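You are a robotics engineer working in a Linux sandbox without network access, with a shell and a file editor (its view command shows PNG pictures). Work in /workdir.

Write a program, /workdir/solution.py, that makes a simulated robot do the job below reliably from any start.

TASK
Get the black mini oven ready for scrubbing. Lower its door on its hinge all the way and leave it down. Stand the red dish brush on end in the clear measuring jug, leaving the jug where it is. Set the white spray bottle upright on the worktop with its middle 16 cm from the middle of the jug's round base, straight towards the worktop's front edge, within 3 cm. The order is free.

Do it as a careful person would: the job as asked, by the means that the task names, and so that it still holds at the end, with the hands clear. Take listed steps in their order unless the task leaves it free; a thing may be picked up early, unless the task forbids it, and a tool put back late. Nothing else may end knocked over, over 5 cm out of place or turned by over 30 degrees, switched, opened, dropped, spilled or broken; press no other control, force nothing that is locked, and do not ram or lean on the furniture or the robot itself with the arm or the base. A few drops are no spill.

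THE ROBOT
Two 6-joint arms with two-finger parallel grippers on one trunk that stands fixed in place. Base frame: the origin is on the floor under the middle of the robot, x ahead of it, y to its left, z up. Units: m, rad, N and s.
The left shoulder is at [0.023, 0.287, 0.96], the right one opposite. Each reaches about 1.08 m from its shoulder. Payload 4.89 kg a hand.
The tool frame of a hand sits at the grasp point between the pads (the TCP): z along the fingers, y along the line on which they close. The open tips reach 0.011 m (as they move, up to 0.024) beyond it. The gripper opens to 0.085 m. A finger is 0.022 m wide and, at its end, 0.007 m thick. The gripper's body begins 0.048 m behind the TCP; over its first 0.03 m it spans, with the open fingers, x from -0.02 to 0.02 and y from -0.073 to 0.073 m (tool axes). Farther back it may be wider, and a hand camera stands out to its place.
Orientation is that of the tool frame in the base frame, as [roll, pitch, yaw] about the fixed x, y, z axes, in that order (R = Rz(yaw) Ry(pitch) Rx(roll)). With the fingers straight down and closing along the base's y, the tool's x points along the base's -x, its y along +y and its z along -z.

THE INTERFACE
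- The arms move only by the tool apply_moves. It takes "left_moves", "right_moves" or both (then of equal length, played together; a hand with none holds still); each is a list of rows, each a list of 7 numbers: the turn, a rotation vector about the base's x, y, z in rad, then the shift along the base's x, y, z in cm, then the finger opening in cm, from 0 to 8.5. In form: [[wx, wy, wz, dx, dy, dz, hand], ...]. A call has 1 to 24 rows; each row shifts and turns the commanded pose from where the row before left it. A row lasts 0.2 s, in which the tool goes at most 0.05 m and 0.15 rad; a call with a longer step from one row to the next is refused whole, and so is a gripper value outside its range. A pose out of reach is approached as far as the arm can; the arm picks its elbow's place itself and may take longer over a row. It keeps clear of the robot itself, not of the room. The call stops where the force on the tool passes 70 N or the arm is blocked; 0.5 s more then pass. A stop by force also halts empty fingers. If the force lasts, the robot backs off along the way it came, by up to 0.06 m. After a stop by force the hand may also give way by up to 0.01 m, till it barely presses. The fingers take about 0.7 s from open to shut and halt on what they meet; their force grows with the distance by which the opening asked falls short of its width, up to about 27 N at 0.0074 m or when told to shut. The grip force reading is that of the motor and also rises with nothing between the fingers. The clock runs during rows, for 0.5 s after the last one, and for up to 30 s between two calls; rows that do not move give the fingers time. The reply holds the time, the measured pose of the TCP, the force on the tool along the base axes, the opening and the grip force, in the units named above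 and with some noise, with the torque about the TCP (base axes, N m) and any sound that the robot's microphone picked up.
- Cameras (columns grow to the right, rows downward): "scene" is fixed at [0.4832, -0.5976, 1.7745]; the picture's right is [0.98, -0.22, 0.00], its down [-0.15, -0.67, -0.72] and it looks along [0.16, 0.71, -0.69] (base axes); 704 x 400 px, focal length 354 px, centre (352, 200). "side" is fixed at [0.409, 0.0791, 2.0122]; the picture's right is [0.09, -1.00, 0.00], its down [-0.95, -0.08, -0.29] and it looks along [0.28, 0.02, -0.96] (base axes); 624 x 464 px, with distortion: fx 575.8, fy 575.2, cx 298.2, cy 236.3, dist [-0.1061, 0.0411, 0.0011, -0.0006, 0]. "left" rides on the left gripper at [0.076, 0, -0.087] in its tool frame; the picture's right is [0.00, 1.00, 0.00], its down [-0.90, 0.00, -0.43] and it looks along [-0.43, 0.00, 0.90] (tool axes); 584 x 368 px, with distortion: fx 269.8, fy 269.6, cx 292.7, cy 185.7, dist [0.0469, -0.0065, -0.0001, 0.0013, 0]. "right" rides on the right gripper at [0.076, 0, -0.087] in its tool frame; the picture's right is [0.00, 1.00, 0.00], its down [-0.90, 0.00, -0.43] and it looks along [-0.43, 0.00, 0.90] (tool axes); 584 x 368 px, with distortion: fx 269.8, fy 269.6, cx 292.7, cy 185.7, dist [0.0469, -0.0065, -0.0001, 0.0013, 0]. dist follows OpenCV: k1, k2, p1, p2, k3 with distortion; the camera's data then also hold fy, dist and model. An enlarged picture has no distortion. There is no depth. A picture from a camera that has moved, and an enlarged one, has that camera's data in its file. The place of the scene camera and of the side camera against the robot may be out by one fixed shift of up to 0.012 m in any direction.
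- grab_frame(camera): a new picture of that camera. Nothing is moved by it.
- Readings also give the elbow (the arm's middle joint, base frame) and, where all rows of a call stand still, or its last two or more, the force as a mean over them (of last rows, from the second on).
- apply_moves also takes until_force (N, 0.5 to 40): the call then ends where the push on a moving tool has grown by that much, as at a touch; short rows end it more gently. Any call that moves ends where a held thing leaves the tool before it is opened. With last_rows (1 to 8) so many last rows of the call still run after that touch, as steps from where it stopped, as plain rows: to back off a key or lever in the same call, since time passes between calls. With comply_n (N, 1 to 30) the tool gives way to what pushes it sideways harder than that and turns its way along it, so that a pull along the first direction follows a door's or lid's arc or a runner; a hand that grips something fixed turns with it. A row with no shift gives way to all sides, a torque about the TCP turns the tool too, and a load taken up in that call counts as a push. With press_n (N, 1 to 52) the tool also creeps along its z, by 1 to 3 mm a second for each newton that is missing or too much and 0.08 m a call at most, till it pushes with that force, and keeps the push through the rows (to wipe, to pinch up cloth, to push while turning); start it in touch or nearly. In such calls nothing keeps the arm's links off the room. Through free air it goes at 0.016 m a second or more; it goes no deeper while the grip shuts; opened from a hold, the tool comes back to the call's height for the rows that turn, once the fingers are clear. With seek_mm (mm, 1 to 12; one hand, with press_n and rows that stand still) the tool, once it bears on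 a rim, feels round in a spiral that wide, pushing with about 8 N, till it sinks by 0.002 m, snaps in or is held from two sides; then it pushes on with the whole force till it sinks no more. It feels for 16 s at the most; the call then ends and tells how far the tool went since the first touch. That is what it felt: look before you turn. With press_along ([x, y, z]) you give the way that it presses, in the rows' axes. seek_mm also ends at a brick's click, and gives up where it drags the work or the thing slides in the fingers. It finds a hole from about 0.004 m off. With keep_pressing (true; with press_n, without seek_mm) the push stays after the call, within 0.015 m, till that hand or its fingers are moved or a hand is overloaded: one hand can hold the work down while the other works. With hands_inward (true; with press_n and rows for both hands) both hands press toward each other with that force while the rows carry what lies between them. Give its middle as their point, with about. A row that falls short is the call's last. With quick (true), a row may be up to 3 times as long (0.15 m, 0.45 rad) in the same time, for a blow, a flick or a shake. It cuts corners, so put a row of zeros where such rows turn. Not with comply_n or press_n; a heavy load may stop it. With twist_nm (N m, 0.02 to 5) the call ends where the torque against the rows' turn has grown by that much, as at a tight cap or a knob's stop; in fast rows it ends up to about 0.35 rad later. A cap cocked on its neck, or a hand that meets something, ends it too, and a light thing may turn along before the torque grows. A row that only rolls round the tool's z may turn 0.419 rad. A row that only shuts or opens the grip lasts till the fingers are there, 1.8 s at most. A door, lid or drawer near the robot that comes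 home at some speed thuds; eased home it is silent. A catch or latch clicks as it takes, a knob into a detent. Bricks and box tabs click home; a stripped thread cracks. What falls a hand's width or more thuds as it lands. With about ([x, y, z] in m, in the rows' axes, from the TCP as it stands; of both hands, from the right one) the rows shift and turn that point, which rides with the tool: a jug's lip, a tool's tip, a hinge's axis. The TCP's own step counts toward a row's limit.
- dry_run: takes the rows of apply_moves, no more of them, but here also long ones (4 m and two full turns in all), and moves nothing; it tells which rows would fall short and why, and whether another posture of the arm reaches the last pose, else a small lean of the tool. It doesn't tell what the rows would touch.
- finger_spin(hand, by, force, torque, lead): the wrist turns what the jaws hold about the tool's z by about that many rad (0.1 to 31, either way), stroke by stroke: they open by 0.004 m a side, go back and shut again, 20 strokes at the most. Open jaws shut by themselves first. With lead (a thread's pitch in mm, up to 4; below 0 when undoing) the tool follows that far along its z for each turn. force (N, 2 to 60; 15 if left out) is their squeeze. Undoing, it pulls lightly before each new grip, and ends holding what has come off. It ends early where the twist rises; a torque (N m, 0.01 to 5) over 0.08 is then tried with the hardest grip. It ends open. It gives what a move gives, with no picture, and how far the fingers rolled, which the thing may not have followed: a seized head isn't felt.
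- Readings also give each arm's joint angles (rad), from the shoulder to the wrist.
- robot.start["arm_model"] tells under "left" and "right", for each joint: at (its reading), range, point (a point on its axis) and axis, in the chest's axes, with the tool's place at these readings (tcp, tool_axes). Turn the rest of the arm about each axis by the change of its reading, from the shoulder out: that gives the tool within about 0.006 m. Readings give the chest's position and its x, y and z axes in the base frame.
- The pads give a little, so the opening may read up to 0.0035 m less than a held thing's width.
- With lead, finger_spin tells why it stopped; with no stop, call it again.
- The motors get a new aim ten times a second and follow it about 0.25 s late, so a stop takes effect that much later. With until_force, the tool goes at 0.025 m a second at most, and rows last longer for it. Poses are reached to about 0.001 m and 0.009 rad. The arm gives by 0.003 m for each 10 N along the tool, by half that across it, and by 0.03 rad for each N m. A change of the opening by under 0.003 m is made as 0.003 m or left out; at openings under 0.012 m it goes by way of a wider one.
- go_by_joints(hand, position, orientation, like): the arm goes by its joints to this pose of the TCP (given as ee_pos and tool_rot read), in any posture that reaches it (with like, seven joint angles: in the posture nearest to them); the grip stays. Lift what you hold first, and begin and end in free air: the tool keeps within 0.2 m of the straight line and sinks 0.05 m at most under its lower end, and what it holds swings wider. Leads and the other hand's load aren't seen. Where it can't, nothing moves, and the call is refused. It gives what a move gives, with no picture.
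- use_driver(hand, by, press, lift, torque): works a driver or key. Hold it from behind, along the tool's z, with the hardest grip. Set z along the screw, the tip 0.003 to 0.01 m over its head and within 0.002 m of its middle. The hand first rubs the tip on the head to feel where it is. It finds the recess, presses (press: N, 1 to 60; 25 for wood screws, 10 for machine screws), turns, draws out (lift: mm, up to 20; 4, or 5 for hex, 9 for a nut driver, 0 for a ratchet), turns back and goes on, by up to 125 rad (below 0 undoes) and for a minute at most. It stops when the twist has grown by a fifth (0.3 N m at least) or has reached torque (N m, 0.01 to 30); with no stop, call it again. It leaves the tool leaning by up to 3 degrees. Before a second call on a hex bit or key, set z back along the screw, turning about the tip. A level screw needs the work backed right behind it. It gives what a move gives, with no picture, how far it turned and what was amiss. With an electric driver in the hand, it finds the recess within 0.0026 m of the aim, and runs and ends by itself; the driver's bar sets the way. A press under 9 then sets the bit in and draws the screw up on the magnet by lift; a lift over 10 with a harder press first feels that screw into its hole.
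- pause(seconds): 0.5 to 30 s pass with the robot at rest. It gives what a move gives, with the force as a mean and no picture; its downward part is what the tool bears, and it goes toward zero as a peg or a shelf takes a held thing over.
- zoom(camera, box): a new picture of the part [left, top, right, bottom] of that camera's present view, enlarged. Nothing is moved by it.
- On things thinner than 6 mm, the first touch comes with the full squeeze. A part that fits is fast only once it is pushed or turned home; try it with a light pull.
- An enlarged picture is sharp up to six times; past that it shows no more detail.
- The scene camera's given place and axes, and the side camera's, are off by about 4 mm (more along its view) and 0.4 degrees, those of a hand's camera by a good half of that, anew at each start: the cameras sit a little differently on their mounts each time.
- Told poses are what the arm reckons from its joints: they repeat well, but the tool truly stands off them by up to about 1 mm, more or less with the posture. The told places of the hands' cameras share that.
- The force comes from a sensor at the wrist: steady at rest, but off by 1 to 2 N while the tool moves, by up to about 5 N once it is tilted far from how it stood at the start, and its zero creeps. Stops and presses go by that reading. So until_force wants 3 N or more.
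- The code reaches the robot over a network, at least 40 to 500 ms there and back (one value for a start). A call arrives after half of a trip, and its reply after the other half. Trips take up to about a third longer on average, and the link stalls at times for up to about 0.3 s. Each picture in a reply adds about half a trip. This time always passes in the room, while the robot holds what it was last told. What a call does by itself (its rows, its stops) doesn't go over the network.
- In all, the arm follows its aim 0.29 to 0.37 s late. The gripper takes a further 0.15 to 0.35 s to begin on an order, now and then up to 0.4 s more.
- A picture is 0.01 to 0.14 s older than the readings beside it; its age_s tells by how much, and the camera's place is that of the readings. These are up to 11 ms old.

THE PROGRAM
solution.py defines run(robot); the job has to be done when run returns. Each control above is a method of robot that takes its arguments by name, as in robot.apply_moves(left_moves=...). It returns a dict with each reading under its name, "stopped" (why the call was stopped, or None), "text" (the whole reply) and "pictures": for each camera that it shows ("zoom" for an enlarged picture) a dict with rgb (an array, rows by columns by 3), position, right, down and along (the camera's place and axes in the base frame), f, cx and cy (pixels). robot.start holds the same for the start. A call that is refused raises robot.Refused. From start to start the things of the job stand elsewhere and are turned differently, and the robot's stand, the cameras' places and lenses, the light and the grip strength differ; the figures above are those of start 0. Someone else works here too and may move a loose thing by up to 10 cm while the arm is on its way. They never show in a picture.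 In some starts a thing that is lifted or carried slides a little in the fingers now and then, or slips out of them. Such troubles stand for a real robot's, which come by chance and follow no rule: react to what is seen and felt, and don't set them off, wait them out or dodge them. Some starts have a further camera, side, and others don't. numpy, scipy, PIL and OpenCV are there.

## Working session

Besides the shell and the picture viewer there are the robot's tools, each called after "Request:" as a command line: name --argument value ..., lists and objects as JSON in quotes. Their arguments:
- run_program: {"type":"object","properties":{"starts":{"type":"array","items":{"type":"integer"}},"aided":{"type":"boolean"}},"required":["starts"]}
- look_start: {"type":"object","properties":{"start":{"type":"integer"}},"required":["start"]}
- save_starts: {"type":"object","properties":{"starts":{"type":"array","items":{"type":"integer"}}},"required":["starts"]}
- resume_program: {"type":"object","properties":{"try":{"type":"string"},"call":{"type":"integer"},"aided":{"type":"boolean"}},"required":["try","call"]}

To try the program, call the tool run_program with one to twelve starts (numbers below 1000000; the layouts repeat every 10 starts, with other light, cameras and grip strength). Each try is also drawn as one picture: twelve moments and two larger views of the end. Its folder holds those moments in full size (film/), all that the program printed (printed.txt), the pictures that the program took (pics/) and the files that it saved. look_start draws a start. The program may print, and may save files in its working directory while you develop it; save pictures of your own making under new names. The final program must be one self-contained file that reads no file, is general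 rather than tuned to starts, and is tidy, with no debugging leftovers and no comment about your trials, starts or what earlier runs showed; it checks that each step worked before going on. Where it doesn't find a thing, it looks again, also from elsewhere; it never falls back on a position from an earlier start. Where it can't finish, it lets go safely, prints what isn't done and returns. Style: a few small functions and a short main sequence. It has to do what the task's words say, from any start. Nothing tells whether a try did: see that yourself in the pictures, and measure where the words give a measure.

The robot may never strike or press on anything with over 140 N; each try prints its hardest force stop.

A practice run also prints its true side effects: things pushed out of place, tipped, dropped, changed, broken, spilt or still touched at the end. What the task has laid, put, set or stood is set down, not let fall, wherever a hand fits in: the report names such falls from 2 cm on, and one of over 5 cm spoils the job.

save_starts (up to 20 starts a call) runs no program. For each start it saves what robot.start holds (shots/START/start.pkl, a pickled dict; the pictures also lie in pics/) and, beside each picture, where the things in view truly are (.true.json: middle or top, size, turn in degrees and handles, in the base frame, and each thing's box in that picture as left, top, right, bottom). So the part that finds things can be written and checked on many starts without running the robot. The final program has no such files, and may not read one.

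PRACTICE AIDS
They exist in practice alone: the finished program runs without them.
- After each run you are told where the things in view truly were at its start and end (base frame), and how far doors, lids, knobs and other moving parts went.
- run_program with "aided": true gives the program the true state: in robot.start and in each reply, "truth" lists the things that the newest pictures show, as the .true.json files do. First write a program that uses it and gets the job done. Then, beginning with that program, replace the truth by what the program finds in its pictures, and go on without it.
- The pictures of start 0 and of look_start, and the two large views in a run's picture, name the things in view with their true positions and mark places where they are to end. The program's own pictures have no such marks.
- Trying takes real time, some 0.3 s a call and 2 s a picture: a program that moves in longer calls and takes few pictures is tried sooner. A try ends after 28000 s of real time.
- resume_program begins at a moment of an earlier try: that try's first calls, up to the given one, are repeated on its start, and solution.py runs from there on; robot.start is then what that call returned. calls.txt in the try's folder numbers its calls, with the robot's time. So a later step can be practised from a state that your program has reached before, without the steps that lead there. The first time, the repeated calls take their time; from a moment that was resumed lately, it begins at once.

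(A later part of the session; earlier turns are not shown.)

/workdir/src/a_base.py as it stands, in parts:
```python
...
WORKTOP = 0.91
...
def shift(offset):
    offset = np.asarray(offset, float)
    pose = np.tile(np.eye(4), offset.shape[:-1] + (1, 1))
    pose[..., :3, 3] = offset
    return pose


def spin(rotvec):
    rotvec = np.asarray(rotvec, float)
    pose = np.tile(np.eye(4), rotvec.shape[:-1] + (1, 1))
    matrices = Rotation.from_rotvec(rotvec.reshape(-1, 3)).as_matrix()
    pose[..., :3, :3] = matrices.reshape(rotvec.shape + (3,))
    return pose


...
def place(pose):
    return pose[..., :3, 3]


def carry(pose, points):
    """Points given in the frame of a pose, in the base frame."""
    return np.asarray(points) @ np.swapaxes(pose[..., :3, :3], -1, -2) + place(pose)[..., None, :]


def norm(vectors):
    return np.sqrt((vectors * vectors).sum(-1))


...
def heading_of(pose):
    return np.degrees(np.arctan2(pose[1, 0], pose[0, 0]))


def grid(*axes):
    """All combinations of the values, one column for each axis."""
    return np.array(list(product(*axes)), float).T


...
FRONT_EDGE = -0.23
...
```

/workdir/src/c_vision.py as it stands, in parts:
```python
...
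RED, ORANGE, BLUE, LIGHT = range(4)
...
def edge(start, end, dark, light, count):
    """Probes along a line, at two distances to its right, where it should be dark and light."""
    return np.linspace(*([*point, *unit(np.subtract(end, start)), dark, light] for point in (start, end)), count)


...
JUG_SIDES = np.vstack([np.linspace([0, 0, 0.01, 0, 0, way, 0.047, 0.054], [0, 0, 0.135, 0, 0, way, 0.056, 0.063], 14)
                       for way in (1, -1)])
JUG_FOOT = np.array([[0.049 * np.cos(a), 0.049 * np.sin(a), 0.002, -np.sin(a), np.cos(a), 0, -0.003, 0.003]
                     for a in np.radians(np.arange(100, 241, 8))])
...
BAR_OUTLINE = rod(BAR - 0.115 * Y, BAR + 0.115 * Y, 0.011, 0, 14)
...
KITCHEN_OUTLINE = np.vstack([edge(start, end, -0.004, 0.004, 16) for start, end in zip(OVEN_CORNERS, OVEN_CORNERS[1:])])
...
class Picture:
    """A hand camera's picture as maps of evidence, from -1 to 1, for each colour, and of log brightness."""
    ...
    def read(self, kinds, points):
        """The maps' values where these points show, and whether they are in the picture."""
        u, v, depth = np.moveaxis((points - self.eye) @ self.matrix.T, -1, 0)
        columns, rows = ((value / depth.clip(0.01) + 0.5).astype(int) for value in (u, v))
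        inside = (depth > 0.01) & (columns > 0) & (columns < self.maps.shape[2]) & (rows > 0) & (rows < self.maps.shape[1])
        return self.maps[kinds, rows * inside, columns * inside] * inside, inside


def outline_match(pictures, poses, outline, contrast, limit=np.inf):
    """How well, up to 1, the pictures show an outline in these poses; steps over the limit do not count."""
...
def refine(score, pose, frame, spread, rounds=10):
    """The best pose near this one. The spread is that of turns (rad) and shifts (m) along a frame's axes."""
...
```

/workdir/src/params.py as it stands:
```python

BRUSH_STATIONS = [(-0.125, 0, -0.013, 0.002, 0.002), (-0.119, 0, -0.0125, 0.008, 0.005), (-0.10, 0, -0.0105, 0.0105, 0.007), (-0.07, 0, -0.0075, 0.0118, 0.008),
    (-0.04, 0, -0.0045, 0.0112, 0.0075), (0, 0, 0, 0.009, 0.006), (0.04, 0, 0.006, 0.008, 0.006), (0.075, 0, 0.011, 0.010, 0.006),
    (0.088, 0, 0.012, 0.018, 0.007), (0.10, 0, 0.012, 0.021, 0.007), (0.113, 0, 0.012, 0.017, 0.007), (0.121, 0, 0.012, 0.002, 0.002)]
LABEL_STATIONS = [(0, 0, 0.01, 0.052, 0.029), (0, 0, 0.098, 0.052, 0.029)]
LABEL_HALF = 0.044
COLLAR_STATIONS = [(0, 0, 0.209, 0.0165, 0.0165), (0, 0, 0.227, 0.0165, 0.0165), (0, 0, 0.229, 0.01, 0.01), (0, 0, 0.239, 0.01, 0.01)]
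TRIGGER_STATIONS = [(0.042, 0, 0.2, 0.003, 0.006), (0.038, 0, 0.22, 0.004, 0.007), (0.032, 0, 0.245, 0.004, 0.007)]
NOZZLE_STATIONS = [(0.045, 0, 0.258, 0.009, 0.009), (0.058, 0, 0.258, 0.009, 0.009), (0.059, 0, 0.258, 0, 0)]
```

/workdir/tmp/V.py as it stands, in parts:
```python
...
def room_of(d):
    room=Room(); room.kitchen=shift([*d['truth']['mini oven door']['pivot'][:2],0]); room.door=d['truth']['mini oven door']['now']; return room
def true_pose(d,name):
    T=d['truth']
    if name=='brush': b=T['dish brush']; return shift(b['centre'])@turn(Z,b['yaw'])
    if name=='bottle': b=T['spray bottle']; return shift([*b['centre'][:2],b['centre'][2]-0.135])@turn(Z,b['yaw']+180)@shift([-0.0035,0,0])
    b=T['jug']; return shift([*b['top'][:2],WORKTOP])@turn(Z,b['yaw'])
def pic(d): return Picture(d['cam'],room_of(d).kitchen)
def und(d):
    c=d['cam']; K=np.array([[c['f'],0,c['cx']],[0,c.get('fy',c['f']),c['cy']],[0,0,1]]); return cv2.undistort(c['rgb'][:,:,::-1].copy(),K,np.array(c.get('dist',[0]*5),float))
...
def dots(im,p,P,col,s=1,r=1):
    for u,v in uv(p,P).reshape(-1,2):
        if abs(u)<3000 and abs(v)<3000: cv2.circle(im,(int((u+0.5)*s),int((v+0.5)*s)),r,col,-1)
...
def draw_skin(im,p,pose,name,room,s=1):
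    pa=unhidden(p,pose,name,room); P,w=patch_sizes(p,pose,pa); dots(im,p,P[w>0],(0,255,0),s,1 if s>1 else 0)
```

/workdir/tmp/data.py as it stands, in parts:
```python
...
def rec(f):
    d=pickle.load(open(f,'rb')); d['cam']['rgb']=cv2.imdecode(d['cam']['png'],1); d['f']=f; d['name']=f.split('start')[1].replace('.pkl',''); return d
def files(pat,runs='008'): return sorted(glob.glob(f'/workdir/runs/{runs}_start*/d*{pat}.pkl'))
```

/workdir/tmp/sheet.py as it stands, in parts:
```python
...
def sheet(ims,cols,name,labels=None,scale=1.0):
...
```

```bash
cd /workdir; cat src/c_vision.py; cat tmp/V.py tmp/data.py
```

```text
# ---------------------------------------------------------------- what the things look like

RED, ORANGE, BLUE, LIGHT = range(4)


def skin(colour, stations, across, count, around=12, squareness=2.0):
    """Patches (place, outward area, colour) of a tube; a station is its middle and two half widths."""
    stations = np.array(stations, float)
    run = np.r_[0, norm(np.diff(stations, axis=0)).cumsum()]
    rings = np.array([np.interp(np.linspace(0, run[-1], count + 1), run, column) for column in stations.T]).T
    angles = np.linspace(0, 2 * np.pi, around + 1)
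    circle = np.array([np.cos(angles), np.sin(angles)]).T
    circle /= (abs(circle) ** squareness).sum(-1, keepdims=True) ** (1 / squareness)
    mesh = rings[:, None, :3] + (rings[:, None, 3:] * circle) @ np.array(across)
    a, b, c, d = mesh[:-1, :-1], mesh[:-1, 1:], mesh[1:, 1:], mesh[1:, :-1]
    patches = [(a + b + c + d) / 4, np.cross(c - a, d - b) / 2, np.full((count, around, 1), colour)]
    return np.concatenate(patches, -1).reshape(-1, 7)


def edge(start, end, dark, light, count):
    """Probes along a line, at two distances to its right, where it should be dark and light."""
    return np.linspace(*([*point, *unit(np.subtract(end, start)), dark, light] for point in (start, end)), count)


def rod(start, end, dark, light, count):
    return np.vstack([edge(start, end, dark, light, count), edge(end, start, dark, light, count)])


BRUSH_SKIN = skin(RED, BRUSH_STATIONS, (Y, Z), 44, 10)
LABEL = skin(BLUE, LABEL_STATIONS, (X, Y), 10, 40, 2.6)
BOTTLE_SKIN = np.vstack([
    LABEL[abs(LABEL[:, 0]) < LABEL_HALF],
    skin(ORANGE, COLLAR_STATIONS, (X, Y), 10, 16),
    skin(ORANGE, TRIGGER_STATIONS, (X, Y), 9, 8, 4),
    skin(ORANGE, NOZZLE_STATIONS, (Y, Z), 6, 12, 5)])
SKINS = {"brush": BRUSH_SKIN, "bottle": BOTTLE_SKIN}
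HIDERS = {"brush": [((0.078, -0.02, -0.02), (0.122, 0.02, 0.004))],
          "bottle": [((-0.041, -0.013, 0.243), (0.044, 0.013, 0.269)), ((-0.041, -0.013, 0.231), (-0.018, 0.013, 0.26)),
                     ((-0.012, -0.012, 0.15), (0.012, 0.012, 0.227))]}

JUG_SIDES = np.vstack([np.linspace([0, 0, 0.01, 0, 0, way, 0.047, 0.054], [0, 0, 0.135, 0, 0, way, 0.056, 0.063], 14)
                       for way in (1, -1)])
JUG_FOOT = np.array([[0.049 * np.cos(a), 0.049 * np.sin(a), 0.002, -np.sin(a), np.cos(a), 0, -0.003, 0.003]
                     for a in np.radians(np.arange(100, 241, 8))])
JUG_HANDLE = rod((0.094, 0, 0.05), (0.097, 0, 0.12), 0.003, 0.012, 10)
BAR_OUTLINE = rod(BAR - 0.115 * Y, BAR + 0.115 * Y, 0.011, 0, 14)
DOOR_OUTLINE = np.vstack([edge((0.003, -0.142, 0.99), (0.003, -0.142, 1.165), 0.006, -0.006, 14),
                          edge((0.003, 0.215, 1.165), (0.003, 0.215, 0.99), 0.006, -0.006, 14)])
OVEN_CORNERS = [(0, 0.215, 1.175), (0, 0.215, 0.927), (0, -0.215, 0.927), (0, -0.215, 1.175)]
KITCHEN_OUTLINE = np.vstack([edge(start, end, -0.004, 0.004, 16) for start, end in zip(OVEN_CORNERS, OVEN_CORNERS[1:])])


# ---------------------------------------------------------------- matching shapes to pictures

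class Picture:
    """A hand camera's picture as maps of evidence, from -1 to 1, for each colour, and of log brightness."""

    def __init__(self, data, kitchen=None):
        lens = np.array([[data["f"], 0, data["cx"]], [0, data.get("fy", data["f"]), data["cy"]], [0, 0, 1]])
        self.eye = np.array(data["position"], float)
        self.matrix = lens @ np.array([data["right"], data["down"], data["along"]])
        rgb = cv2.GaussianBlur(np.float32(data["rgb"]), (0, 0), 0.7)
        lightest = rgb.min(-1)
        white = np.median(rgb[lightest >= np.percentile(lightest, 70)], axis=0)
        rgb = cv2.undistort(rgb / white, lens, np.array(data.get("dist", [0] * 5), float))
        r, g, b = np.moveaxis(rgb, -1, 0)
        top = rgb.max(-1)
        shares = np.array([r - g - 1.5 * (g - b).clip(0), np.minimum(r - g, 1.5 * (g - b)), b - g - 0.5 * (g - r).clip(0)]) / (top + 0.1)
        colours = (shares / np.array([0.24, 0.16, 0.09])[:, None, None] - 1).clip(-0.5, 0.5) * 2
        colours = np.where(colours < 0, colours * (top / 0.25 - 0.7).clip(0, 1), colours)
        if kitchen is not None:
            colours[RED][self.below_worktop(kitchen, top.shape) & (colours[RED] > 0)] = 0
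        self.maps = np.float32([*colours, np.log(rgb.mean(-1) + 0.08)])

    def rays(self, columns, rows):
        return np.stack([columns, rows, np.ones_like(rows)], -1) @ np.linalg.inv(self.matrix).T

    def below_worktop(self, kitchen, size):
        """The pixels that look past the worktop's edge, where the cupboard fronts are red too."""
        rays = self.rays(*np.indices(size)[::-1])
        inward = (self.eye - place(kitchen) + rays * (WORKTOP - 0.03 - self.eye[2]) / rays[..., 2:]) @ kitchen[:3, 0]
        return (rays[..., 2] < 0) & (inward < FRONT_EDGE + 0.01)

    def read(self, kinds, points):
        """The maps' values where these points show, and whether they are in the picture."""
        u, v, depth = np.moveaxis((points - self.eye) @ self.matrix.T, -1, 0)
        columns, rows = ((value / depth.clip(0.01) + 0.5).astype(int) for value in (u, v))
        inside = (depth > 0.01) & (columns > 0) & (columns < self.maps.shape[2]) & (rows > 0) & (rows < self.maps.shape[1])
        return self.maps[kinds, rows * inside, columns * inside] * inside, inside


def outline_match(pictures, poses, outline, contrast, limit=np.inf):
    """How well, up to 1, the pictures show an outline in these poses; steps over the limit do not count."""
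    points, along = carry(poses, outline[:, :3]), outline[:, 3:6] @ np.swapaxes(poses[..., :3, :3], -1, -2)
    total = 0
    for picture in pictures:
        right = unit(np.cross(points - picture.eye, along))
        (dark, in_dark), (light, in_light) = (picture.read(LIGHT, points + outline[:, [i]] * right) for i in (6, 7))
        step = (light - dark) * (in_dark & in_light & (abs(light - dark) < limit))
        total = total + (step / np.hypot(step, contrast)).mean(-1)
    return total / len(pictures)


def patch_sizes(picture, poses, patches):
    """The places of patches, and the solid angles under which a camera sees them."""
    points = carry(poses, patches[:, :3])
    eyes = (picture.eye - place(poses))[..., None, :] @ poses[..., :3, :3]
    towards = eyes - patches[:, :3]
    return points, (towards * patches[:, 3:6]).sum(-1).clip(0) / norm(towards) ** 3


def unhidden(picture, pose, name, room):
    """The patches of a thing that neither its own parts nor the oven hide."""
    patches = SKINS[name]
    points = carry(pose, patches[:, :3])
    towards = unit(picture.eye - points)
    near, far = (chain(points + first * towards, points + last * towards, 0.0, 12) for first, last in ((0.004, 0.05), (0.03, 0.4)))
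    return patches[(box_gap(near, pose, HIDERS[name]) > 0) & (box_gap(far, room.kitchen, [OVEN_BOX]) > 0)]


def colour_match(views, poses):
    """How much of their colours the patches find in these poses, and how much they cover in all."""
    found = covered = 0
    for picture, patches, weight in views:
        points, sizes = patch_sizes(picture, poses, patches)
        values, inside = picture.read(patches[:, 6].astype(int), points)
        found, covered = found + weight * (sizes * values).sum(-1), covered + weight * (sizes * inside).sum(-1)
    return found, covered + 1e-9


def refine(score, pose, frame, spread, rounds=10):
    """The best pose near this one. The spread is that of turns (rad) and shifts (m) along a frame's axes."""
    random = np.random.default_rng(0)
    spread = np.array(spread, float)
    middle, scatter = np.zeros(6), np.eye(6)
    for _ in range(rounds):
        steps = np.vstack([middle, random.multivariate_normal(middle, scatter, 79)])
        poses = frame @ shift(steps[:, 3:] * spread[3:]) @ spin(steps[:, :3] * spread[:3]) @ np.linalg.inv(frame) @ pose
        order = (0.003 * (steps[:, spread > 0] ** 2).sum(-1) - score(poses)).argsort()[:10]
        offsets = steps[order] - middle
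        middle, scatter = steps[order[:5]].mean(0), 0.15 * scatter + 0.7 * offsets.T @ offsets / len(offsets)
    return poses[order[0]]


def settled(name, poses):
    """The poses lowered or raised until the thing rests on the worktop."""
    balls = moved(poses, BALLS[name])
    return shift((WORKTOP - (balls[..., 2] - balls[..., 3]).min(-1))[..., None] * Z) @ poses


def fit_thing(pictures, room, name, pose, frame, spread, rest=True):
    """A coloured thing's best pose near a guess, the share of it that matches, and how much of it shows."""
    put = (lambda poses: settled(name, poses)) if rest else (lambda poses: poses)
    for scale in (1, 0.35):
        views = [(picture, unhidden(picture, pose, name, room), norm(picture.eye - carry(pose, [MIDDLES[name]])[0])) for picture in pictures]
        size = colour_match(views, pose)[1] + 1e-4
        pose = put(refine(lambda poses: colour_match(views, put(poses))[0] / size, pose, frame, scale * np.array(spread), 7))
    found, covered = colour_match(views, pose)
    return pose, found / covered, found


MIDDLES = {"brush": np.zeros(3), "bottle": 0.135 * Z}
import sys; sys.path.insert(0,'/workdir/tmp')
from data import *
import os
exec(''.join(open('/workdir/src/'+f).read() for f in ('a_base.py','b_plan.py','params.py','c_vision.py','d_steps.py') if os.path.exists('/workdir/src/'+f)))
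np.set_printoptions(precision=4, suppress=True, linewidth=200)
log=lambda *a:None
def room_of(d):
    room=Room(); room.kitchen=shift([*d['truth']['mini oven door']['pivot'][:2],0]); room.door=d['truth']['mini oven door']['now']; return room
def true_pose(d,name):
    T=d['truth']
    if name=='brush': b=T['dish brush']; return shift(b['centre'])@turn(Z,b['yaw'])
    if name=='bottle': b=T['spray bottle']; return shift([*b['centre'][:2],b['centre'][2]-0.135])@turn(Z,b['yaw']+180)@shift([-0.0035,0,0])
    b=T['jug']; return shift([*b['top'][:2],WORKTOP])@turn(Z,b['yaw'])
def pic(d): return Picture(d['cam'],room_of(d).kitchen)
def und(d):
    c=d['cam']; K=np.array([[c['f'],0,c['cx']],[0,c.get('fy',c['f']),c['cy']],[0,0,1]]); return cv2.undistort(c['rgb'][:,:,::-1].copy(),K,np.array(c.get('dist',[0]*5),float))
def uv(p,P):
    q=(P-p.eye)@p.matrix.T; return q[...,:2]/np.maximum(q[...,2:],0.01)
def dots(im,p,P,col,s=1,r=1):
    for u,v in uv(p,P).reshape(-1,2):
        if abs(u)<3000 and abs(v)<3000: cv2.circle(im,(int((u+0.5)*s),int((v+0.5)*s)),r,col,-1)
def draw_outline(im,p,pose,o,s=1):
    P=carry(pose,o[:,:3]); right=unit(np.cross(P-p.eye,o[:,3:6]@pose[:3,:3].T))
    dots(im,p,P+o[:,[6]]*right,(0,0,255),s); dots(im,p,P+o[:,[7]]*right,(0,200,0),s)
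def draw_skin(im,p,pose,name,room,s=1):
    pa=unhidden(p,pose,name,room); P,w=patch_sizes(p,pose,pa); dots(im,p,P[w>0],(0,255,0),s,1 if s>1 else 0)
import sys,pickle,cv2,glob,numpy as np,re
sys.path.insert(0,'/workdir/tmp')
from sheet import sheet
def rec(f):
    d=pickle.load(open(f,'rb')); d['cam']['rgb']=cv2.imdecode(d['cam']['png'],1); d['f']=f; d['name']=f.split('start')[1].replace('.pkl',''); return d
def files(pat,runs='008'): return sorted(glob.glob(f'/workdir/runs/{runs}_start*/d*{pat}.pkl'))
```

```bash
cd /workdir; ls runs/008_start20/ | head -80; cat tmp/dump.py tmp/sheet.py; python3 tmp/dump.py tmp/s.png 3 1 $(ls runs/008_start20/d00[1-9]*.pkl)
```

```text
calls.txt
d001_left_first.pkl
d002_right_first.pkl
d003_left_oven.pkl
d004_right_survey0.pkl
d005_left_watch.pkl
d006_right_survey1.pkl
d007_left_near.pkl
d008_right_near.pkl
d009_left_near.pkl
d010_right_near.pkl
d011_left_heldbrush.pkl
d012_right_heldbrush.pkl
d013_left_heldbrush.pkl
d014_right_heldbrush.pkl
d015_left_heldbrush.pkl
d016_right_heldbrush.pkl
d017_left_heldbrush.pkl
d018_right_heldbrush.pkl
d019_left_heldbrush.pkl
d020_right_heldbrush.pkl
d021_left_heldbrush.pkl
d022_right_heldbrush.pkl
d023_left_heldbrush.pkl
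d024_right_heldbrush.pkl
d025_right_survey0.pkl
d026_left_watch.pkl
d027_right_survey1.pkl
d028_left_near.pkl
d029_right_near.pkl
d030_left_near.pkl
d031_right_near.pkl
d032_left_heldbottle.pkl
d033_right_heldbottle.pkl
d034_left_heldbottle.pkl
d035_right_heldbottle.pkl
d036_left_heldbottle.pkl
d037_right_heldbottle.pkl
d038_left_heldbottle.pkl
d039_right_heldbottle.pkl
d040_left_heldbottle.pkl
d041_right_heldbottle.pkl
d042_left_heldbottle.pkl
d043_right_heldbottle.pkl
d044_right_survey0.pkl
d045_left_watch.pkl
d046_right_survey1.pkl
d047_right_bar.pkl
d048_right_survey0.pkl
d049_left_side.pkl
d050_left_watch.pkl
d051_right_survey1.pkl
film
film.png
log.txt
pics
printed.txt
solution.py
import sys,pickle,cv2,glob,numpy as np
sys.path.insert(0,'/workdir/tmp')
from sheet import sheet
name,cols,scale=sys.argv[1],int(sys.argv[2]),float(sys.argv[3]); fs=sys.argv[4:]
sheet([cv2.imdecode(pickle.load(open(f,'rb'))['cam']['png'],1)[:,:,::-1] for f in fs],cols,name,[f.split('start')[1].replace('.pkl','') for f in fs],scale)
import sys,cv2,numpy as np,os
def sheet(ims,cols,name,labels=None,scale=1.0):
    h=max(i.shape[0] for i in ims); w=max(i.shape[1] for i in ims); out=[]
    for k,i in enumerate(ims):
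        c=np.zeros((h,w,3),np.uint8); c[:i.shape[0],:i.shape[1]]=i if i.ndim==3 else i[:,:,None]
        if labels: cv2.putText(c,labels[k],(5,20),0,0.55,(0,255,255),2)
        out.append(c)
    while len(out)%cols: out.append(out[0]*0)
    S=np.vstack([np.hstack(out[i:i+cols]) for i in range(0,len(out),cols)])
    if scale!=1: S=cv2.resize(S,None,fx=scale,fy=scale,interpolation=cv2.INTER_AREA)
    cv2.imwrite(name,S)
if __name__=='__main__':
    name,cols,scale=sys.argv[1],int(sys.argv[2]),float(sys.argv[3]); fs=sys.argv[4:]
    sheet([cv2.imread(f) for f in fs],cols,name,[f.replace('runs/','').replace('/pics','')[-28:-4] for f in fs],scale)
```

View /workdir/tmp/s.png

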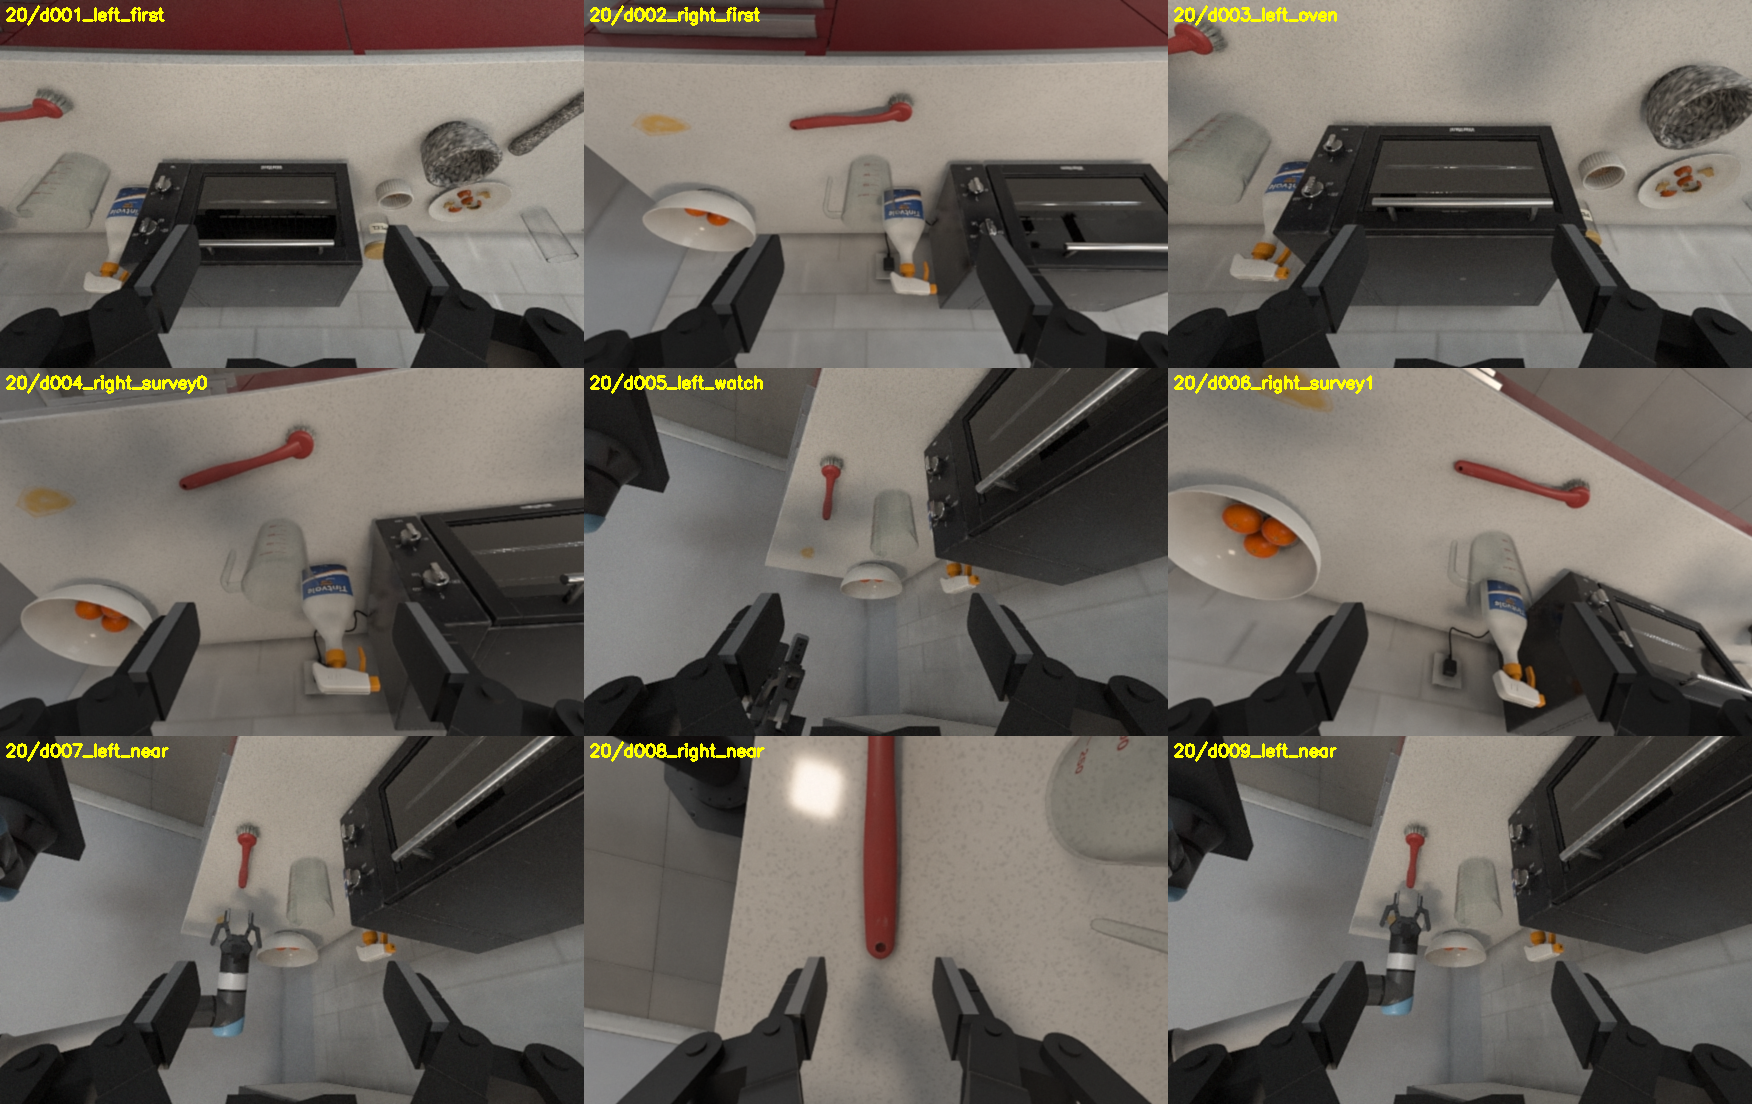

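```bash
cd /workdir/tmp; cat > k1.py <<'EOF'
from V import *
import time
def fit_kitchen(pictures):
    xs, ys = grid(np.arange(0.5, 0.98, 0.008), np.arange(0.0, 0.6, 0.008))
    poses = shift(np.stack([xs, ys, 0*xs], -1))
    wide = KITCHEN_OUTLINE * [1,1,1,1,1,1,2,2]
    sc = outline_match(pictures, poses, wide, 0.6) + 0.3*outline_match(pictures, poses, BAR_OUTLINE, 0.6)
    best = poses[sc.argmax()]
    far = norm(place(poses)-place(best))>0.04
    f=lambda p: outline_match(pictures, p, KITCHEN_OUTLINE, 1.0)+0.3*outline_match(pictures, p, BAR_OUTLINE, 1.0)
    k = refine(f, best, best, [0,0,0.02,0.01,0.01,0])
    return k, sc.max(), sc[far].max(), f(k)
for s in range(20,30):
    ds=[rec(f) for f in sorted(glob.glob(f'/workdir/runs/008_start{s}/d*first.pkl'))]
    t=time.time()
    k,a,b,c=fit_kitchen([Picture(d['cam']) for d in ds])
    T=room_of(ds[0]).kitchen
    print(s, place(T)[:2], 'err',(place(k)-place(T))[:2]*1000, round(heading_of(k),2), round(a,2), round(b,2), round(c,2), round(time.time()-t,2))
EOF
python3 k1.py
```

```text
20 [0.727 0.27 ] err [-1.6486 -2.4138] -0.32 0.81 0.43 0.61 0.18
21 [0.777 0.27 ] err [-4.5758 -2.6822] -0.11 0.85 0.45 0.59 0.16
22 [0.777 0.27 ] err [-3.3847  1.4188] -0.34 0.88 0.45 0.66 0.16
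23 [0.827 0.27 ] err [-7.5711 -4.2703] 0.91 0.84 0.51 0.62 0.16
24 [0.727 0.32 ] err [-3.5896  4.3994] -0.16 0.7 0.5 0.56 0.16
25 [0.727 0.32 ] err [-5.8702 -2.6541] -0.47 0.67 0.49 0.49 0.16
26 [0.777 0.37 ] err [-0.4294  2.12  ] -0.2 0.6 0.42 0.42 0.16
27 [0.777 0.32 ] err [-0.8861  1.784 ] -0.04 0.7 0.49 0.55 0.16
28 [0.627 0.32 ] err [ 2.0631 -2.0419] -0.12 0.68 0.46 0.49 0.15
29 [0.827 0.22 ] err [-4.678  -0.7655] -0.19 0.98 0.49 0.71 0.15
```

```bash
cd /workdir/tmp; cat > k2.py <<'EOF'
from V import *
import time
EDGE = edge((FRONT_EDGE, -0.7, WORKTOP), (FRONT_EDGE, 0.5, WORKTOP), -0.004, 0.004, 30)
for sign in (1,):
  for s in range(20,30):
    ds=[rec(f) for f in sorted(glob.glob(f'/workdir/runs/008_start{s}/d*first.pkl'))]
    T=room_of(ds[0]).kitchen
    P=[Picture(d['cam']) for d in ds]
    xs=np.arange(-0.03,0.031,0.004)
    print(s, np.round(outline_match(P, shift(xs[:,None]*X)@T, EDGE, 0.2),2))
EOF
python3 k2.py; cat > k3.py <<'EOF'
from V import *
ims=[]
for s in (20,23,26,28):
    d=rec(glob.glob(f'/workdir/runs/008_start{s}/d002*first.pkl')[0]); T=room_of(d).kitchen; p=Picture(d['cam'])
    im=cv2.resize(und(d),None,fx=2,fy=2)
    dots(im,p,carry(T,np.linspace((FRONT_EDGE,-0.9,WORKTOP),(FRONT_EDGE,0.5,WORKTOP),40)),(0,255,0),2)
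    ims.append(im[:330])
sheet(ims,1,'s.png')
EOF
python3 k3.py
```

```text
20 [ 0.27  0.59  0.63  0.63  0.61  0.42  0.27  0.28  0.12 -0.08  0.01  0.01  0.01  0.01 -0.01 -0.01]
21 [ 0.63  0.61  0.61  0.61  0.33  0.15  0.09 -0.07 -0.19 -0.13 -0.03 -0.02 -0.02 -0.03 -0.03 -0.02]
22 [ 0.58  0.63  0.6   0.61  0.6   0.35  0.18  0.18  0.1  -0.03 -0.05 -0.01  0.01  0.01 -0.01 -0.03]
23 [ 0.64  0.61  0.56  0.43  0.4   0.34  0.21  0.13  0.09  0.04 -0.02 -0.03 -0.02 -0.02 -0.01  0.02]
24 [ 0.02  0.58  0.61  0.63  0.61  0.49  0.24  0.13 -0.01 -0.14 -0.06 -0.02 -0.01 -0.01 -0.03 -0.04]
25 [ 0.27  0.58  0.6   0.61  0.53  0.42  0.31  0.34  0.17 -0.01 -0.03 -0.01 -0.    0.02 -0.02 -0.  ]
26 [ 0.6   0.62  0.59  0.63  0.58  0.26  0.24  0.24  0.11 -0.12 -0.04  0.01  0.01  0.01 -0.02 -0.  ]
27 [ 0.64  0.63  0.61  0.63  0.61  0.36  0.21  0.29  0.18 -0.03 -0.06 -0.    0.02  0.01  0.   -0.02]
28 [ 0.    0.    0.    0.    0.    0.    0.    0.    0.    0.    0.58  0.27  0.04 -0.01  0.01  0.02]
29 [ 0.45  0.64  0.65  0.43  0.16  0.17  0.23  0.1  -0.08 -0.11 -0.02  0.01 -0.   -0.02 -0.02 -0.  ]
```

View /workdir/tmp/s.png

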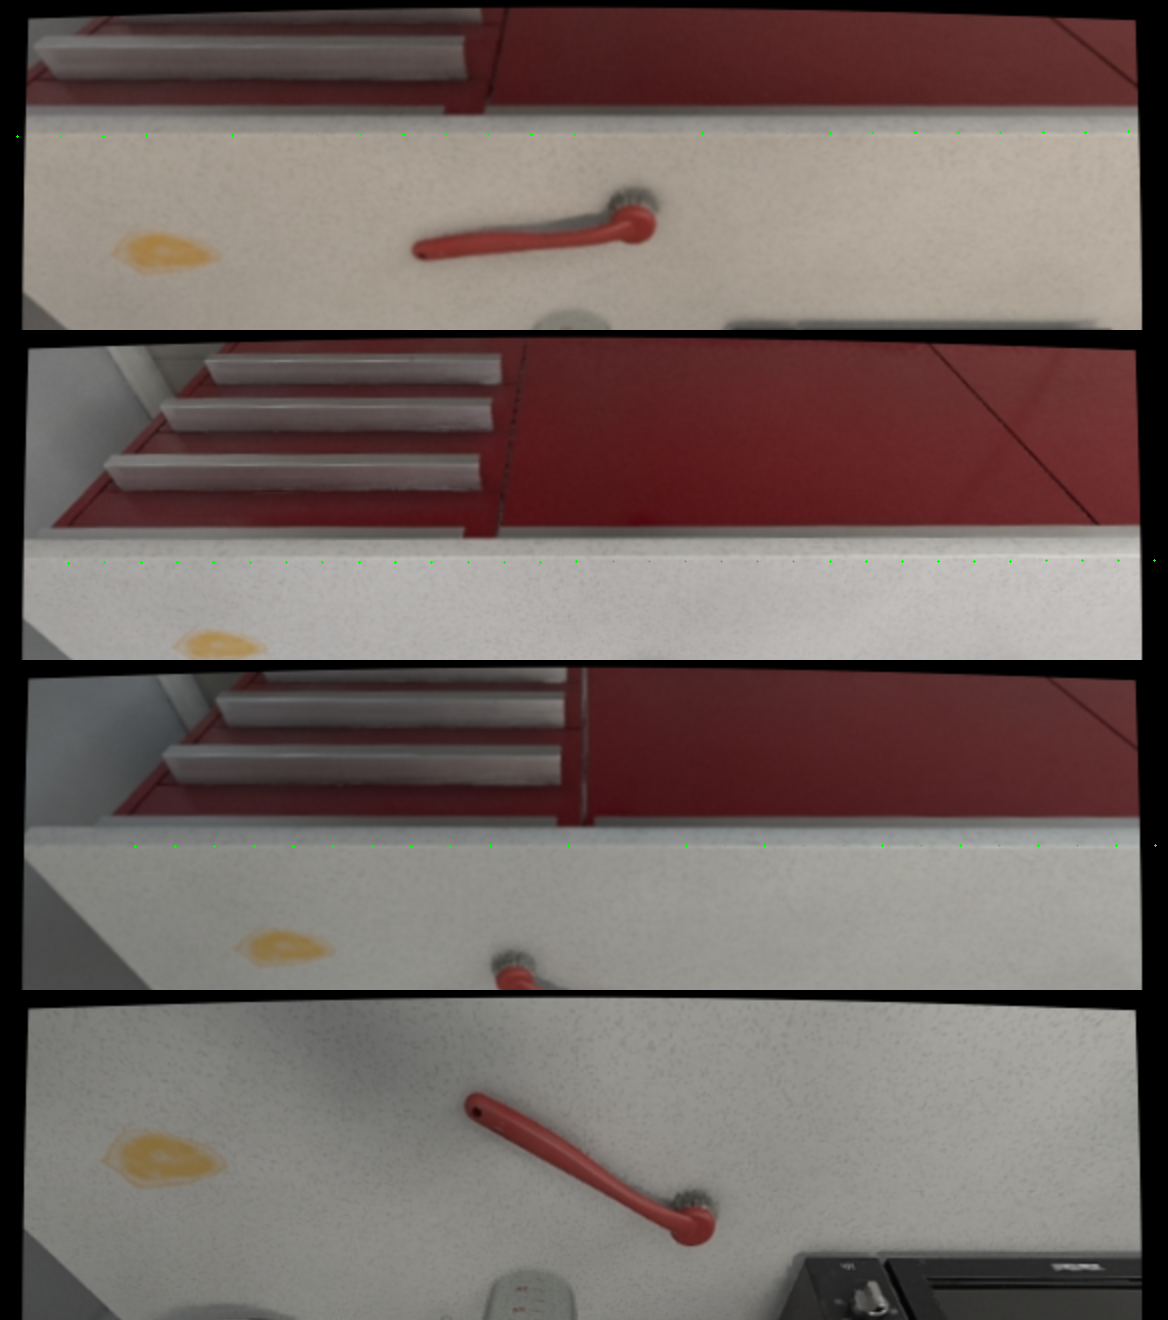

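```bash
cd /workdir; python3 - <<'EOF'
s=open('src/c_vision.py').read()
s=s.replace('''        rgb = cv2.undistort(rgb / white, lens, np.array(data.get("dist", [0] * 5), float))
''','''        straight = cv2.initUndistortRectifyMap(lens, np.array(data["dist"], float), None, lens, lightest.shape[::-1], cv2.CV_32F)
        rgb = cv2.remap(rgb / white, *straight, cv2.INTER_LINEAR, borderMode=cv2.BORDER_REPLICATE)
''')
open('src/c_vision.py','w').write(s)
EOF
cd tmp; cat > k2.py <<'EOF'
from V import *
D=[rec(f) for f in files('first')+files('oven')]
P=[(Picture(d['cam']),room_of(d).kitchen) for d in D]
def scan(o,offs,c=0.6):
    return np.mean([outline_match([p], T@shift(offs), o, c) for p,T in P],0)
print('edge')
for x in np.arange(-0.26,-0.19,0.01):
    zs=np.arange(0.84,0.91,0.005)
    o=edge((x, -0.35, 0), (x, 0.5, 0), -0.004, 0.004, 30)
    print(round(x,3), np.round(scan(o,zs[:,None]*Z),2))
print(zs)
o=np.arange(-0.012,0.0121,0.002); print(o)
for i,ax in enumerate((Y,Z,Y)):
    print(i,np.round(scan(KITCHEN_OUTLINE[16*i:16*i+16],o[:,None]*ax,1.0),2))
print('x',np.round(scan(KITCHEN_OUTLINE,o[:,None]*X,1.0),2))
for ax in (X,Y,Z): print('bar',np.round(scan(BAR_OUTLINE,o[:,None]*ax,1.0),2))
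EOF
python3 k2.py
```

```text
edge
-0.26 [-0.01 -0.01 -0.01 -0.01 -0.01 -0.01 -0.01 -0.01 -0.01 -0.01  0.01  0.04  0.09  0.15  0.2 ]
-0.25 [-0.01 -0.01 -0.01 -0.01 -0.01 -0.01 -0.01  0.01  0.05  0.11  0.19  0.24  0.26  0.25  0.25]
-0.24 [-0.01 -0.01 -0.01 -0.01  0.01  0.05  0.14  0.23  0.27  0.26  0.25  0.26  0.22  0.16  0.08]
-0.23 [-0.01  0.01  0.06  0.19  0.28  0.28  0.25  0.24  0.25  0.22  0.14  0.07  0.05  0.04  0.02]
-0.22 [ 0.23  0.3   0.28  0.23  0.23  0.25  0.21  0.12  0.06  0.05  0.04  0.02 -0.01 -0.02 -0.01]
-0.21 [ 0.22  0.22  0.23  0.19  0.11  0.06  0.05  0.04  0.02 -0.01 -0.02 -0.01 -0.   -0.   -0.  ]
-0.2 [ 0.18  0.11  0.07  0.05  0.04  0.02 -0.01 -0.02 -0.01 -0.   -0.   -0.   -0.   -0.01 -0.  ]
-0.19 [ 0.04  0.03  0.02  0.   -0.01 -0.01 -0.   -0.   -0.   -0.   -0.   -0.01 -0.   -0.   -0.  ]
[0.84  0.845 0.85  0.855 0.86  0.865 0.87  0.875 0.88  0.885 0.89  0.895 0.9   0.905 0.91 ]
[-0.012 -0.01  -0.008 -0.006 -0.004 -0.002  0.     0.002  0.004  0.006  0.008  0.01   0.012]
0 [0.03 0.03 0.05 0.1  0.17 0.28 0.37 0.42 0.4  0.34 0.24 0.13 0.07]
1 [0.3  0.32 0.35 0.39 0.42 0.45 0.45 0.41 0.33 0.25 0.17 0.1  0.08]
2 [ 0.12  0.2   0.29  0.36  0.39  0.35  0.26  0.16  0.06 -0.02 -0.05 -0.04 -0.01]
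x [0.28 0.32 0.36 0.39 0.4  0.39 0.36 0.31 0.25 0.18 0.14 0.1  0.08]
bar [0.27 0.39 0.48 0.53 0.61 0.67 0.68 0.67 0.6  0.5  0.38 0.23 0.12]
bar [0.65 0.65 0.65 0.66 0.67 0.68 0.68 0.69 0.68 0.67 0.66 0.65 0.65]
bar [-0.34 -0.16  0.1   0.34  0.51  0.64  0.68  0.61  0.42  0.13 -0.1  -0.24 -0.32]
```

```bash
cd /workdir; sed -i 's/^OVEN_CORNERS = .*/OVEN_CORNERS = [(0, 0.217, 1.175), (0, 0.217, 0.926), (0, -0.218, 0.926), (0, -0.218, 1.175)]/' src/c_vision.py; cd tmp; cat > j1.py <<'EOF'
from V import *
import time
def jug_match(pictures, poses, wide=1):
    w=[1,1,1,1,1,1,1,1]
    total=0
    for p in pictures:
        d=p.eye-place(poses)
        facing=shift(place(poses))@spin((np.arctan2(-d[...,1],-d[...,0]))[...,None]*Z)
        l=outline_match([p],poses,JUG_SIDES[:14],0.06,0.45); r=outline_match([p],poses,JUG_SIDES[14:],0.06,0.45)
        f=outline_match([p],facing,JUG_FOOT,0.06,0.45)
        total=total+np.stack([l,r,f],-1)
    return total/len(pictures)
for s in range(20,30):
  fs=sorted(glob.glob(f'/workdir/runs/008_start{s}/d*survey0.pkl'))
  for f0 in fs:
    n=int(f0.split('/d')[-1][:3])
    g=[glob.glob(f'/workdir/runs/008_start{s}/d{k:03d}*.pkl') for k in range(n,n+4)]
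    ds=[rec(x[0]) for x in g if x and re.search('survey|watch',x[0])][:3]
    room=room_of(ds[0]); P=[pic(d) for d in ds]
    t=time.time()
    xs,ys=grid(np.arange(-0.2,0.3,0.005),np.arange(-0.9,-0.2,0.005))
    poses=room.kitchen@shift(np.stack([xs,ys,0*xs+WORKTOP],-1))
    parts=jug_match(P,poses); sc=parts.mean(-1)
    b=poses[sc.argmax()]; far=norm(place(poses)-place(b))>0.03
    k=refine(lambda p:jug_match(P,p).mean(-1),b,b,[0,0,0,0.004,0.004,0],5)
    T=true_pose(ds[-1],'jug')
    print(s,n,len(ds),'err',np.round((place(k)-place(T))[:2]*1000,1),round(sc.max(),2),round(sc[far].max(),2),[np.round(jug_match([p],k),2) for p in P],round(time.time()-t,2))
EOF
python3 j1.py
```

```text
20 4 3 err [-1.8 -1.2] 0.84 0.45 [array([0.93, 0.44, 0.86], dtype=float32), array([0.95, 0.97, 0.87], dtype=float32), array([0.97, 0.97, 0.87], dtype=float32)] 0.31
20 25 3 err [-0.9  0.4] 0.84 0.43 [array([0.9 , 0.39, 0.88], dtype=float32), array([0.93, 0.96, 0.91], dtype=float32), array([0.97, 0.97, 0.89], dtype=float32)] 0.29
20 44 3 err [-1.9  1.8] 0.78 0.35 [array([0.35, 0.77, 0.85], dtype=float32), array([0.92, 0.97, 0.91], dtype=float32), array([0.95, 0.95, 0.81], dtype=float32)] 0.27
20 48 3 err [-2.   1.4] 0.8 0.38 [array([0.28, 0.74, 0.86], dtype=float32), array([0.97, 0.98, 0.92], dtype=float32), array([0.97, 0.97, 0.83], dtype=float32)] 0.3
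21 4 3 err [-0.2  0.9] 0.77 0.39 [array([0.91, 0.77, 0.83], dtype=float32), array([0.94, 0.94, 0.8 ], dtype=float32), array([0.96, 0.83, 0.91], dtype=float32)] 0.29
21 25 3 err [-1.2  0.6] 0.81 0.4 [array([0.94, 0.63, 0.86], dtype=float32), array([0.94, 0.92, 0.86], dtype=float32), array([0.9 , 0.81, 0.92], dtype=float32)] 0.27
21 42 3 err [-0.9  2.2] 0.7 0.35 [array([-0.13,  0.81,  0.68], dtype=float32), array([0.92, 0.93, 0.84], dtype=float32), array([0.86, 0.98, 0.87], dtype=float32)] 0.29
21 46 3 err [-0.1  3.1] 0.7 0.35 [array([0.03, 0.82, 0.73], dtype=float32), array([0.91, 0.93, 0.85], dtype=float32), array([0.74, 0.97, 0.81], dtype=float32)] 0.29
22 4 3 err [1.3 2.8] 0.85 0.4 [array([0.97, 0.8 , 0.85], dtype=float32), array([0.84, 0.97, 0.83], dtype=float32), array([0.97, 0.78, 0.9 ], dtype=float32)] 0.26
22 27 3 err [1.4 4. ] 0.87 0.4 [array([0.94, 0.9 , 0.84], dtype=float32), array([0.86, 0.97, 0.91], dtype=float32), array([0.96, 0.67, 0.9 ], dtype=float32)] 0.25
22 44 3 err [4.2 2.4] 0.81 0.44 [array([0.63, 0.81, 0.9 ], dtype=float32), array([0.7 , 0.96, 0.9 ], dtype=float32), array([0.96, 0.88, 0.71], dtype=float32)] 0.28
22 48 3 err [3.5 2.6] 0.84 0.36 [array([0.57, 0.82, 0.9 ], dtype=float32), array([0.82, 0.98, 0.92], dtype=float32), array([0.98, 0.89, 0.75], dtype=float32)] 0.28
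23 4 3 err [-3.7 -0.9] 0.77 0.42 [array([0.8 , 0.52, 0.86], dtype=float32), array([0.91, 0.84, 0.74], dtype=float32), array([0.87, 0.71, 0.89], dtype=float32)] 0.28
23 23 3 err [-5.   0.6] 0.79 0.45 [array([0.85, 0.65, 0.88], dtype=float32), array([0.92, 0.89, 0.74], dtype=float32), array([0.87, 0.82, 0.87], dtype=float32)] 0.27
23 40 3 err [-4.3  0. ] 0.66 0.46 [array([0.86, 0.56, 0.88], dtype=float32), array([0.87, 0.9 , 0.77], dtype=float32), array([0.25, 0.46, 0.58], dtype=float32)] 0.29
23 44 3 err [-3.  -0.2] 0.63 0.41 [array([0.8 , 0.57, 0.87], dtype=float32), array([0.89, 0.88, 0.76], dtype=float32), array([0.17, 0.43, 0.58], dtype=float32)] 0.28
24 4 3 err [ 4.4 -2.3] 0.64 0.37 [array([0.62, 0.77, 0.79], dtype=float32), array([ 0.93, -0.11,  0.44], dtype=float32), array([0.88, 0.89, 0.87], dtype=float32)] 0.28
24 21 3 err [ 3.2 -2.5] 0.64 0.36 [array([0.82, 0.8 , 0.85], dtype=float32), array([ 0.88, -0.34,  0.52], dtype=float32), array([0.86, 0.9 , 0.9 ], dtype=float32)] 0.25
24 44 3 err [ 3.  -2.5] 0.69 0.35 [array([0.88, 0.79, 0.86], dtype=float32), array([ 0.88, -0.34,  0.61], dtype=float32), array([0.95, 0.93, 0.88], dtype=float32)] 0.29
25 4 3 err [-1. -2.] 0.8 0.35 [array([0.93, 0.41, 0.87], dtype=float32), array([0.93, 0.97, 0.73], dtype=float32), array([0.97, 0.98, 0.91], dtype=float32)] 0.29
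25 15 3 err [-1.2 -1.2] 0.81 0.36 [array([0.9 , 0.36, 0.89], dtype=float32), array([0.91, 0.97, 0.72], dtype=float32), array([0.91, 0.98, 0.91], dtype=float32)] 0.25
25 36 3 err [-3.  -0.9] 0.83 0.47 [array([0.89, 0.54, 0.83], dtype=float32), array([0.95, 0.97, 0.86], dtype=float32), array([0.9 , 0.96, 0.85], dtype=float32)] 0.29
25 55 3 err [-0.3 -2.8] 0.79 0.45 [array([0.73, 0.68, 0.87], dtype=float32), array([0.76, 0.97, 0.78], dtype=float32), array([0.97, 0.91, 0.6 ], dtype=float32)] 0.28
25 59 3 err [ 0.9 -3. ] 0.79 0.45 [array([0.68, 0.69, 0.86], dtype=float32), array([0.64, 0.97, 0.8 ], dtype=float32), array([0.96, 0.9 , 0.73], dtype=float32)] 0.24
26 4 3 err [ 3.6 -1.5] 0.86 0.32 [array([0.9 , 0.8 , 0.84], dtype=float32), array([0.9 , 0.89, 0.74], dtype=float32), array([0.92, 0.96, 0.87], dtype=float32)] 0.27
26 47 3 err [ 1.3 -3.8] 0.75 0.31 [array([0.78, 0.97, 0.85], dtype=float32), array([0.8 , 0.57, 0.6 ], dtype=float32), array([0.76, 0.97, 0.92], dtype=float32)] 0.26
26 74 3 err [ 1.9 -4.6] 0.8 0.45 [array([0.81, 0.95, 0.91], dtype=float32), array([0.8 , 0.65, 0.75], dtype=float32), array([0.71, 0.97, 0.94], dtype=float32)] 0.27
26 85 3 err [ 0.3 -2.8] 0.79 0.45 [array([0.83, 0.97, 0.9 ], dtype=float32), array([0.82, 0.58, 0.75], dtype=float32), array([0.71, 0.98, 0.93], dtype=float32)] 0.24
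27 4 3 err [-0.8  2.1] 0.78 0.37 [array([0.97, 0.78, 0.86], dtype=float32), array([0.88, 0.18, 0.82], dtype=float32), array([0.96, 0.95, 0.87], dtype=float32)] 0.27
27 19 3 err [-1.6  2.4] 0.75 0.4 [array([0.97, 0.82, 0.82], dtype=float32), array([0.84, 0.05, 0.81], dtype=float32), array([0.95, 0.94, 0.87], dtype=float32)] 0.27
27 38 3 err [0.1 1.8] 0.77 0.42 [array([0.97, 0.81, 0.88], dtype=float32), array([0.88, 0.11, 0.83], dtype=float32), array([0.96, 0.9 , 0.91], dtype=float32)] 0.24
27 63 3 err [-0.7  2.4] 0.78 0.41 [array([0.97, 0.8 , 0.88], dtype=float32), array([0.88, 0.15, 0.89], dtype=float32), array([0.93, 0.96, 0.92], dtype=float32)] 0.28
27 78 3 err [0.3 0.9] 0.62 0.38 [array([0.65, 0.71, 0.83], dtype=float32), array([0.78, 0.16, 0.87], dtype=float32), array([0.96, 0.16, 0.67], dtype=float32)] 0.28
27 82 3 err [-0.9  2.1] 0.63 0.32 [array([0.64, 0.83, 0.8 ], dtype=float32), array([0.82, 0.16, 0.88], dtype=float32), array([0.94, 0.26, 0.66], dtype=float32)] 0.29
28 4 3 err [0.6 1.4] 0.77 0.38 [array([0.97, 0.73, 0.76], dtype=float32), array([0.95, 0.85, 0.26], dtype=float32), array([0.98, 0.98, 0.87], dtype=float32)] 0.26
28 27 3 err [0.9 1.9] 0.77 0.4 [array([0.95, 0.78, 0.83], dtype=float32), array([0.93, 0.84, 0.37], dtype=float32), array([0.98, 0.98, 0.89], dtype=float32)] 0.31
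28 44 3 err [ 2.  -0.6] 0.63 0.48 [array([0.3 , 0.49, 0.85], dtype=float32), array([0.88, 0.89, 0.6 ], dtype=float32), array([0.88, 0.49, 0.56], dtype=float32)] 0.29
28 48 3 err [ 1.5 -0.1] 0.64 0.46 [array([0.36, 0.53, 0.81], dtype=float32), array([0.94, 0.93, 0.55], dtype=float32), array([0.93, 0.47, 0.5 ], dtype=float32)] 0.28
29 4 3 err [-0.2 -1.3] 0.74 0.4 [array([0.36, 0.76, 0.82], dtype=float32), array([0.83, 0.93, 0.84], dtype=float32), array([0.95, 0.74, 0.76], dtype=float32)] 0.27
29 27 3 err [-1.3  0.7] 0.74 0.41 [array([0.35, 0.87, 0.89], dtype=float32), array([0.83, 0.93, 0.88], dtype=float32), array([0.89, 0.84, 0.78], dtype=float32)] 0.29
29 44 3 err [-1.3 -0.3] 0.66 0.4 [array([0.49, 0.8 , 0.9 ], dtype=float32), array([0.71, 0.91, 0.9 ], dtype=float32), array([0.85, 0.33, 0.46], dtype=float32)] 0.28
29 48 3 err [-0.9  0.1] 0.67 0.4 [array([0.55, 0.82, 0.91], dtype=float32), array([0.79, 0.95, 0.89], dtype=float32), array([0.85, 0.36, 0.53], dtype=float32)] 0.33
```

```bash
cd /workdir/tmp; cat > b1.py <<'EOF'
from V import *
ims=[];lab=[]
def ev(p): 
    m=p.maps; return np.uint8(np.stack([m[BLUE],m[ORANGE],m[RED]],-1)*127+127)
for f,name in [('20/d008','brush'),('20/d010','brush'),('20/d029','bottle'),('20/d031','bottle'),('23/d027','bottle'),('28/d033','bottle')]:
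    d=rec(glob.glob(f'/workdir/runs/008_start{f}*.pkl')[0]); p=pic(d); room=room_of(d)
    im=und(d); draw_skin(im,p,true_pose(d,name),name,room); ims+= [im,ev(p)]; lab+=[d['name'],'']
sheet(ims,4,'s.png',lab,0.8)
EOF
python3 b1.py
```

```text
(no output)
```

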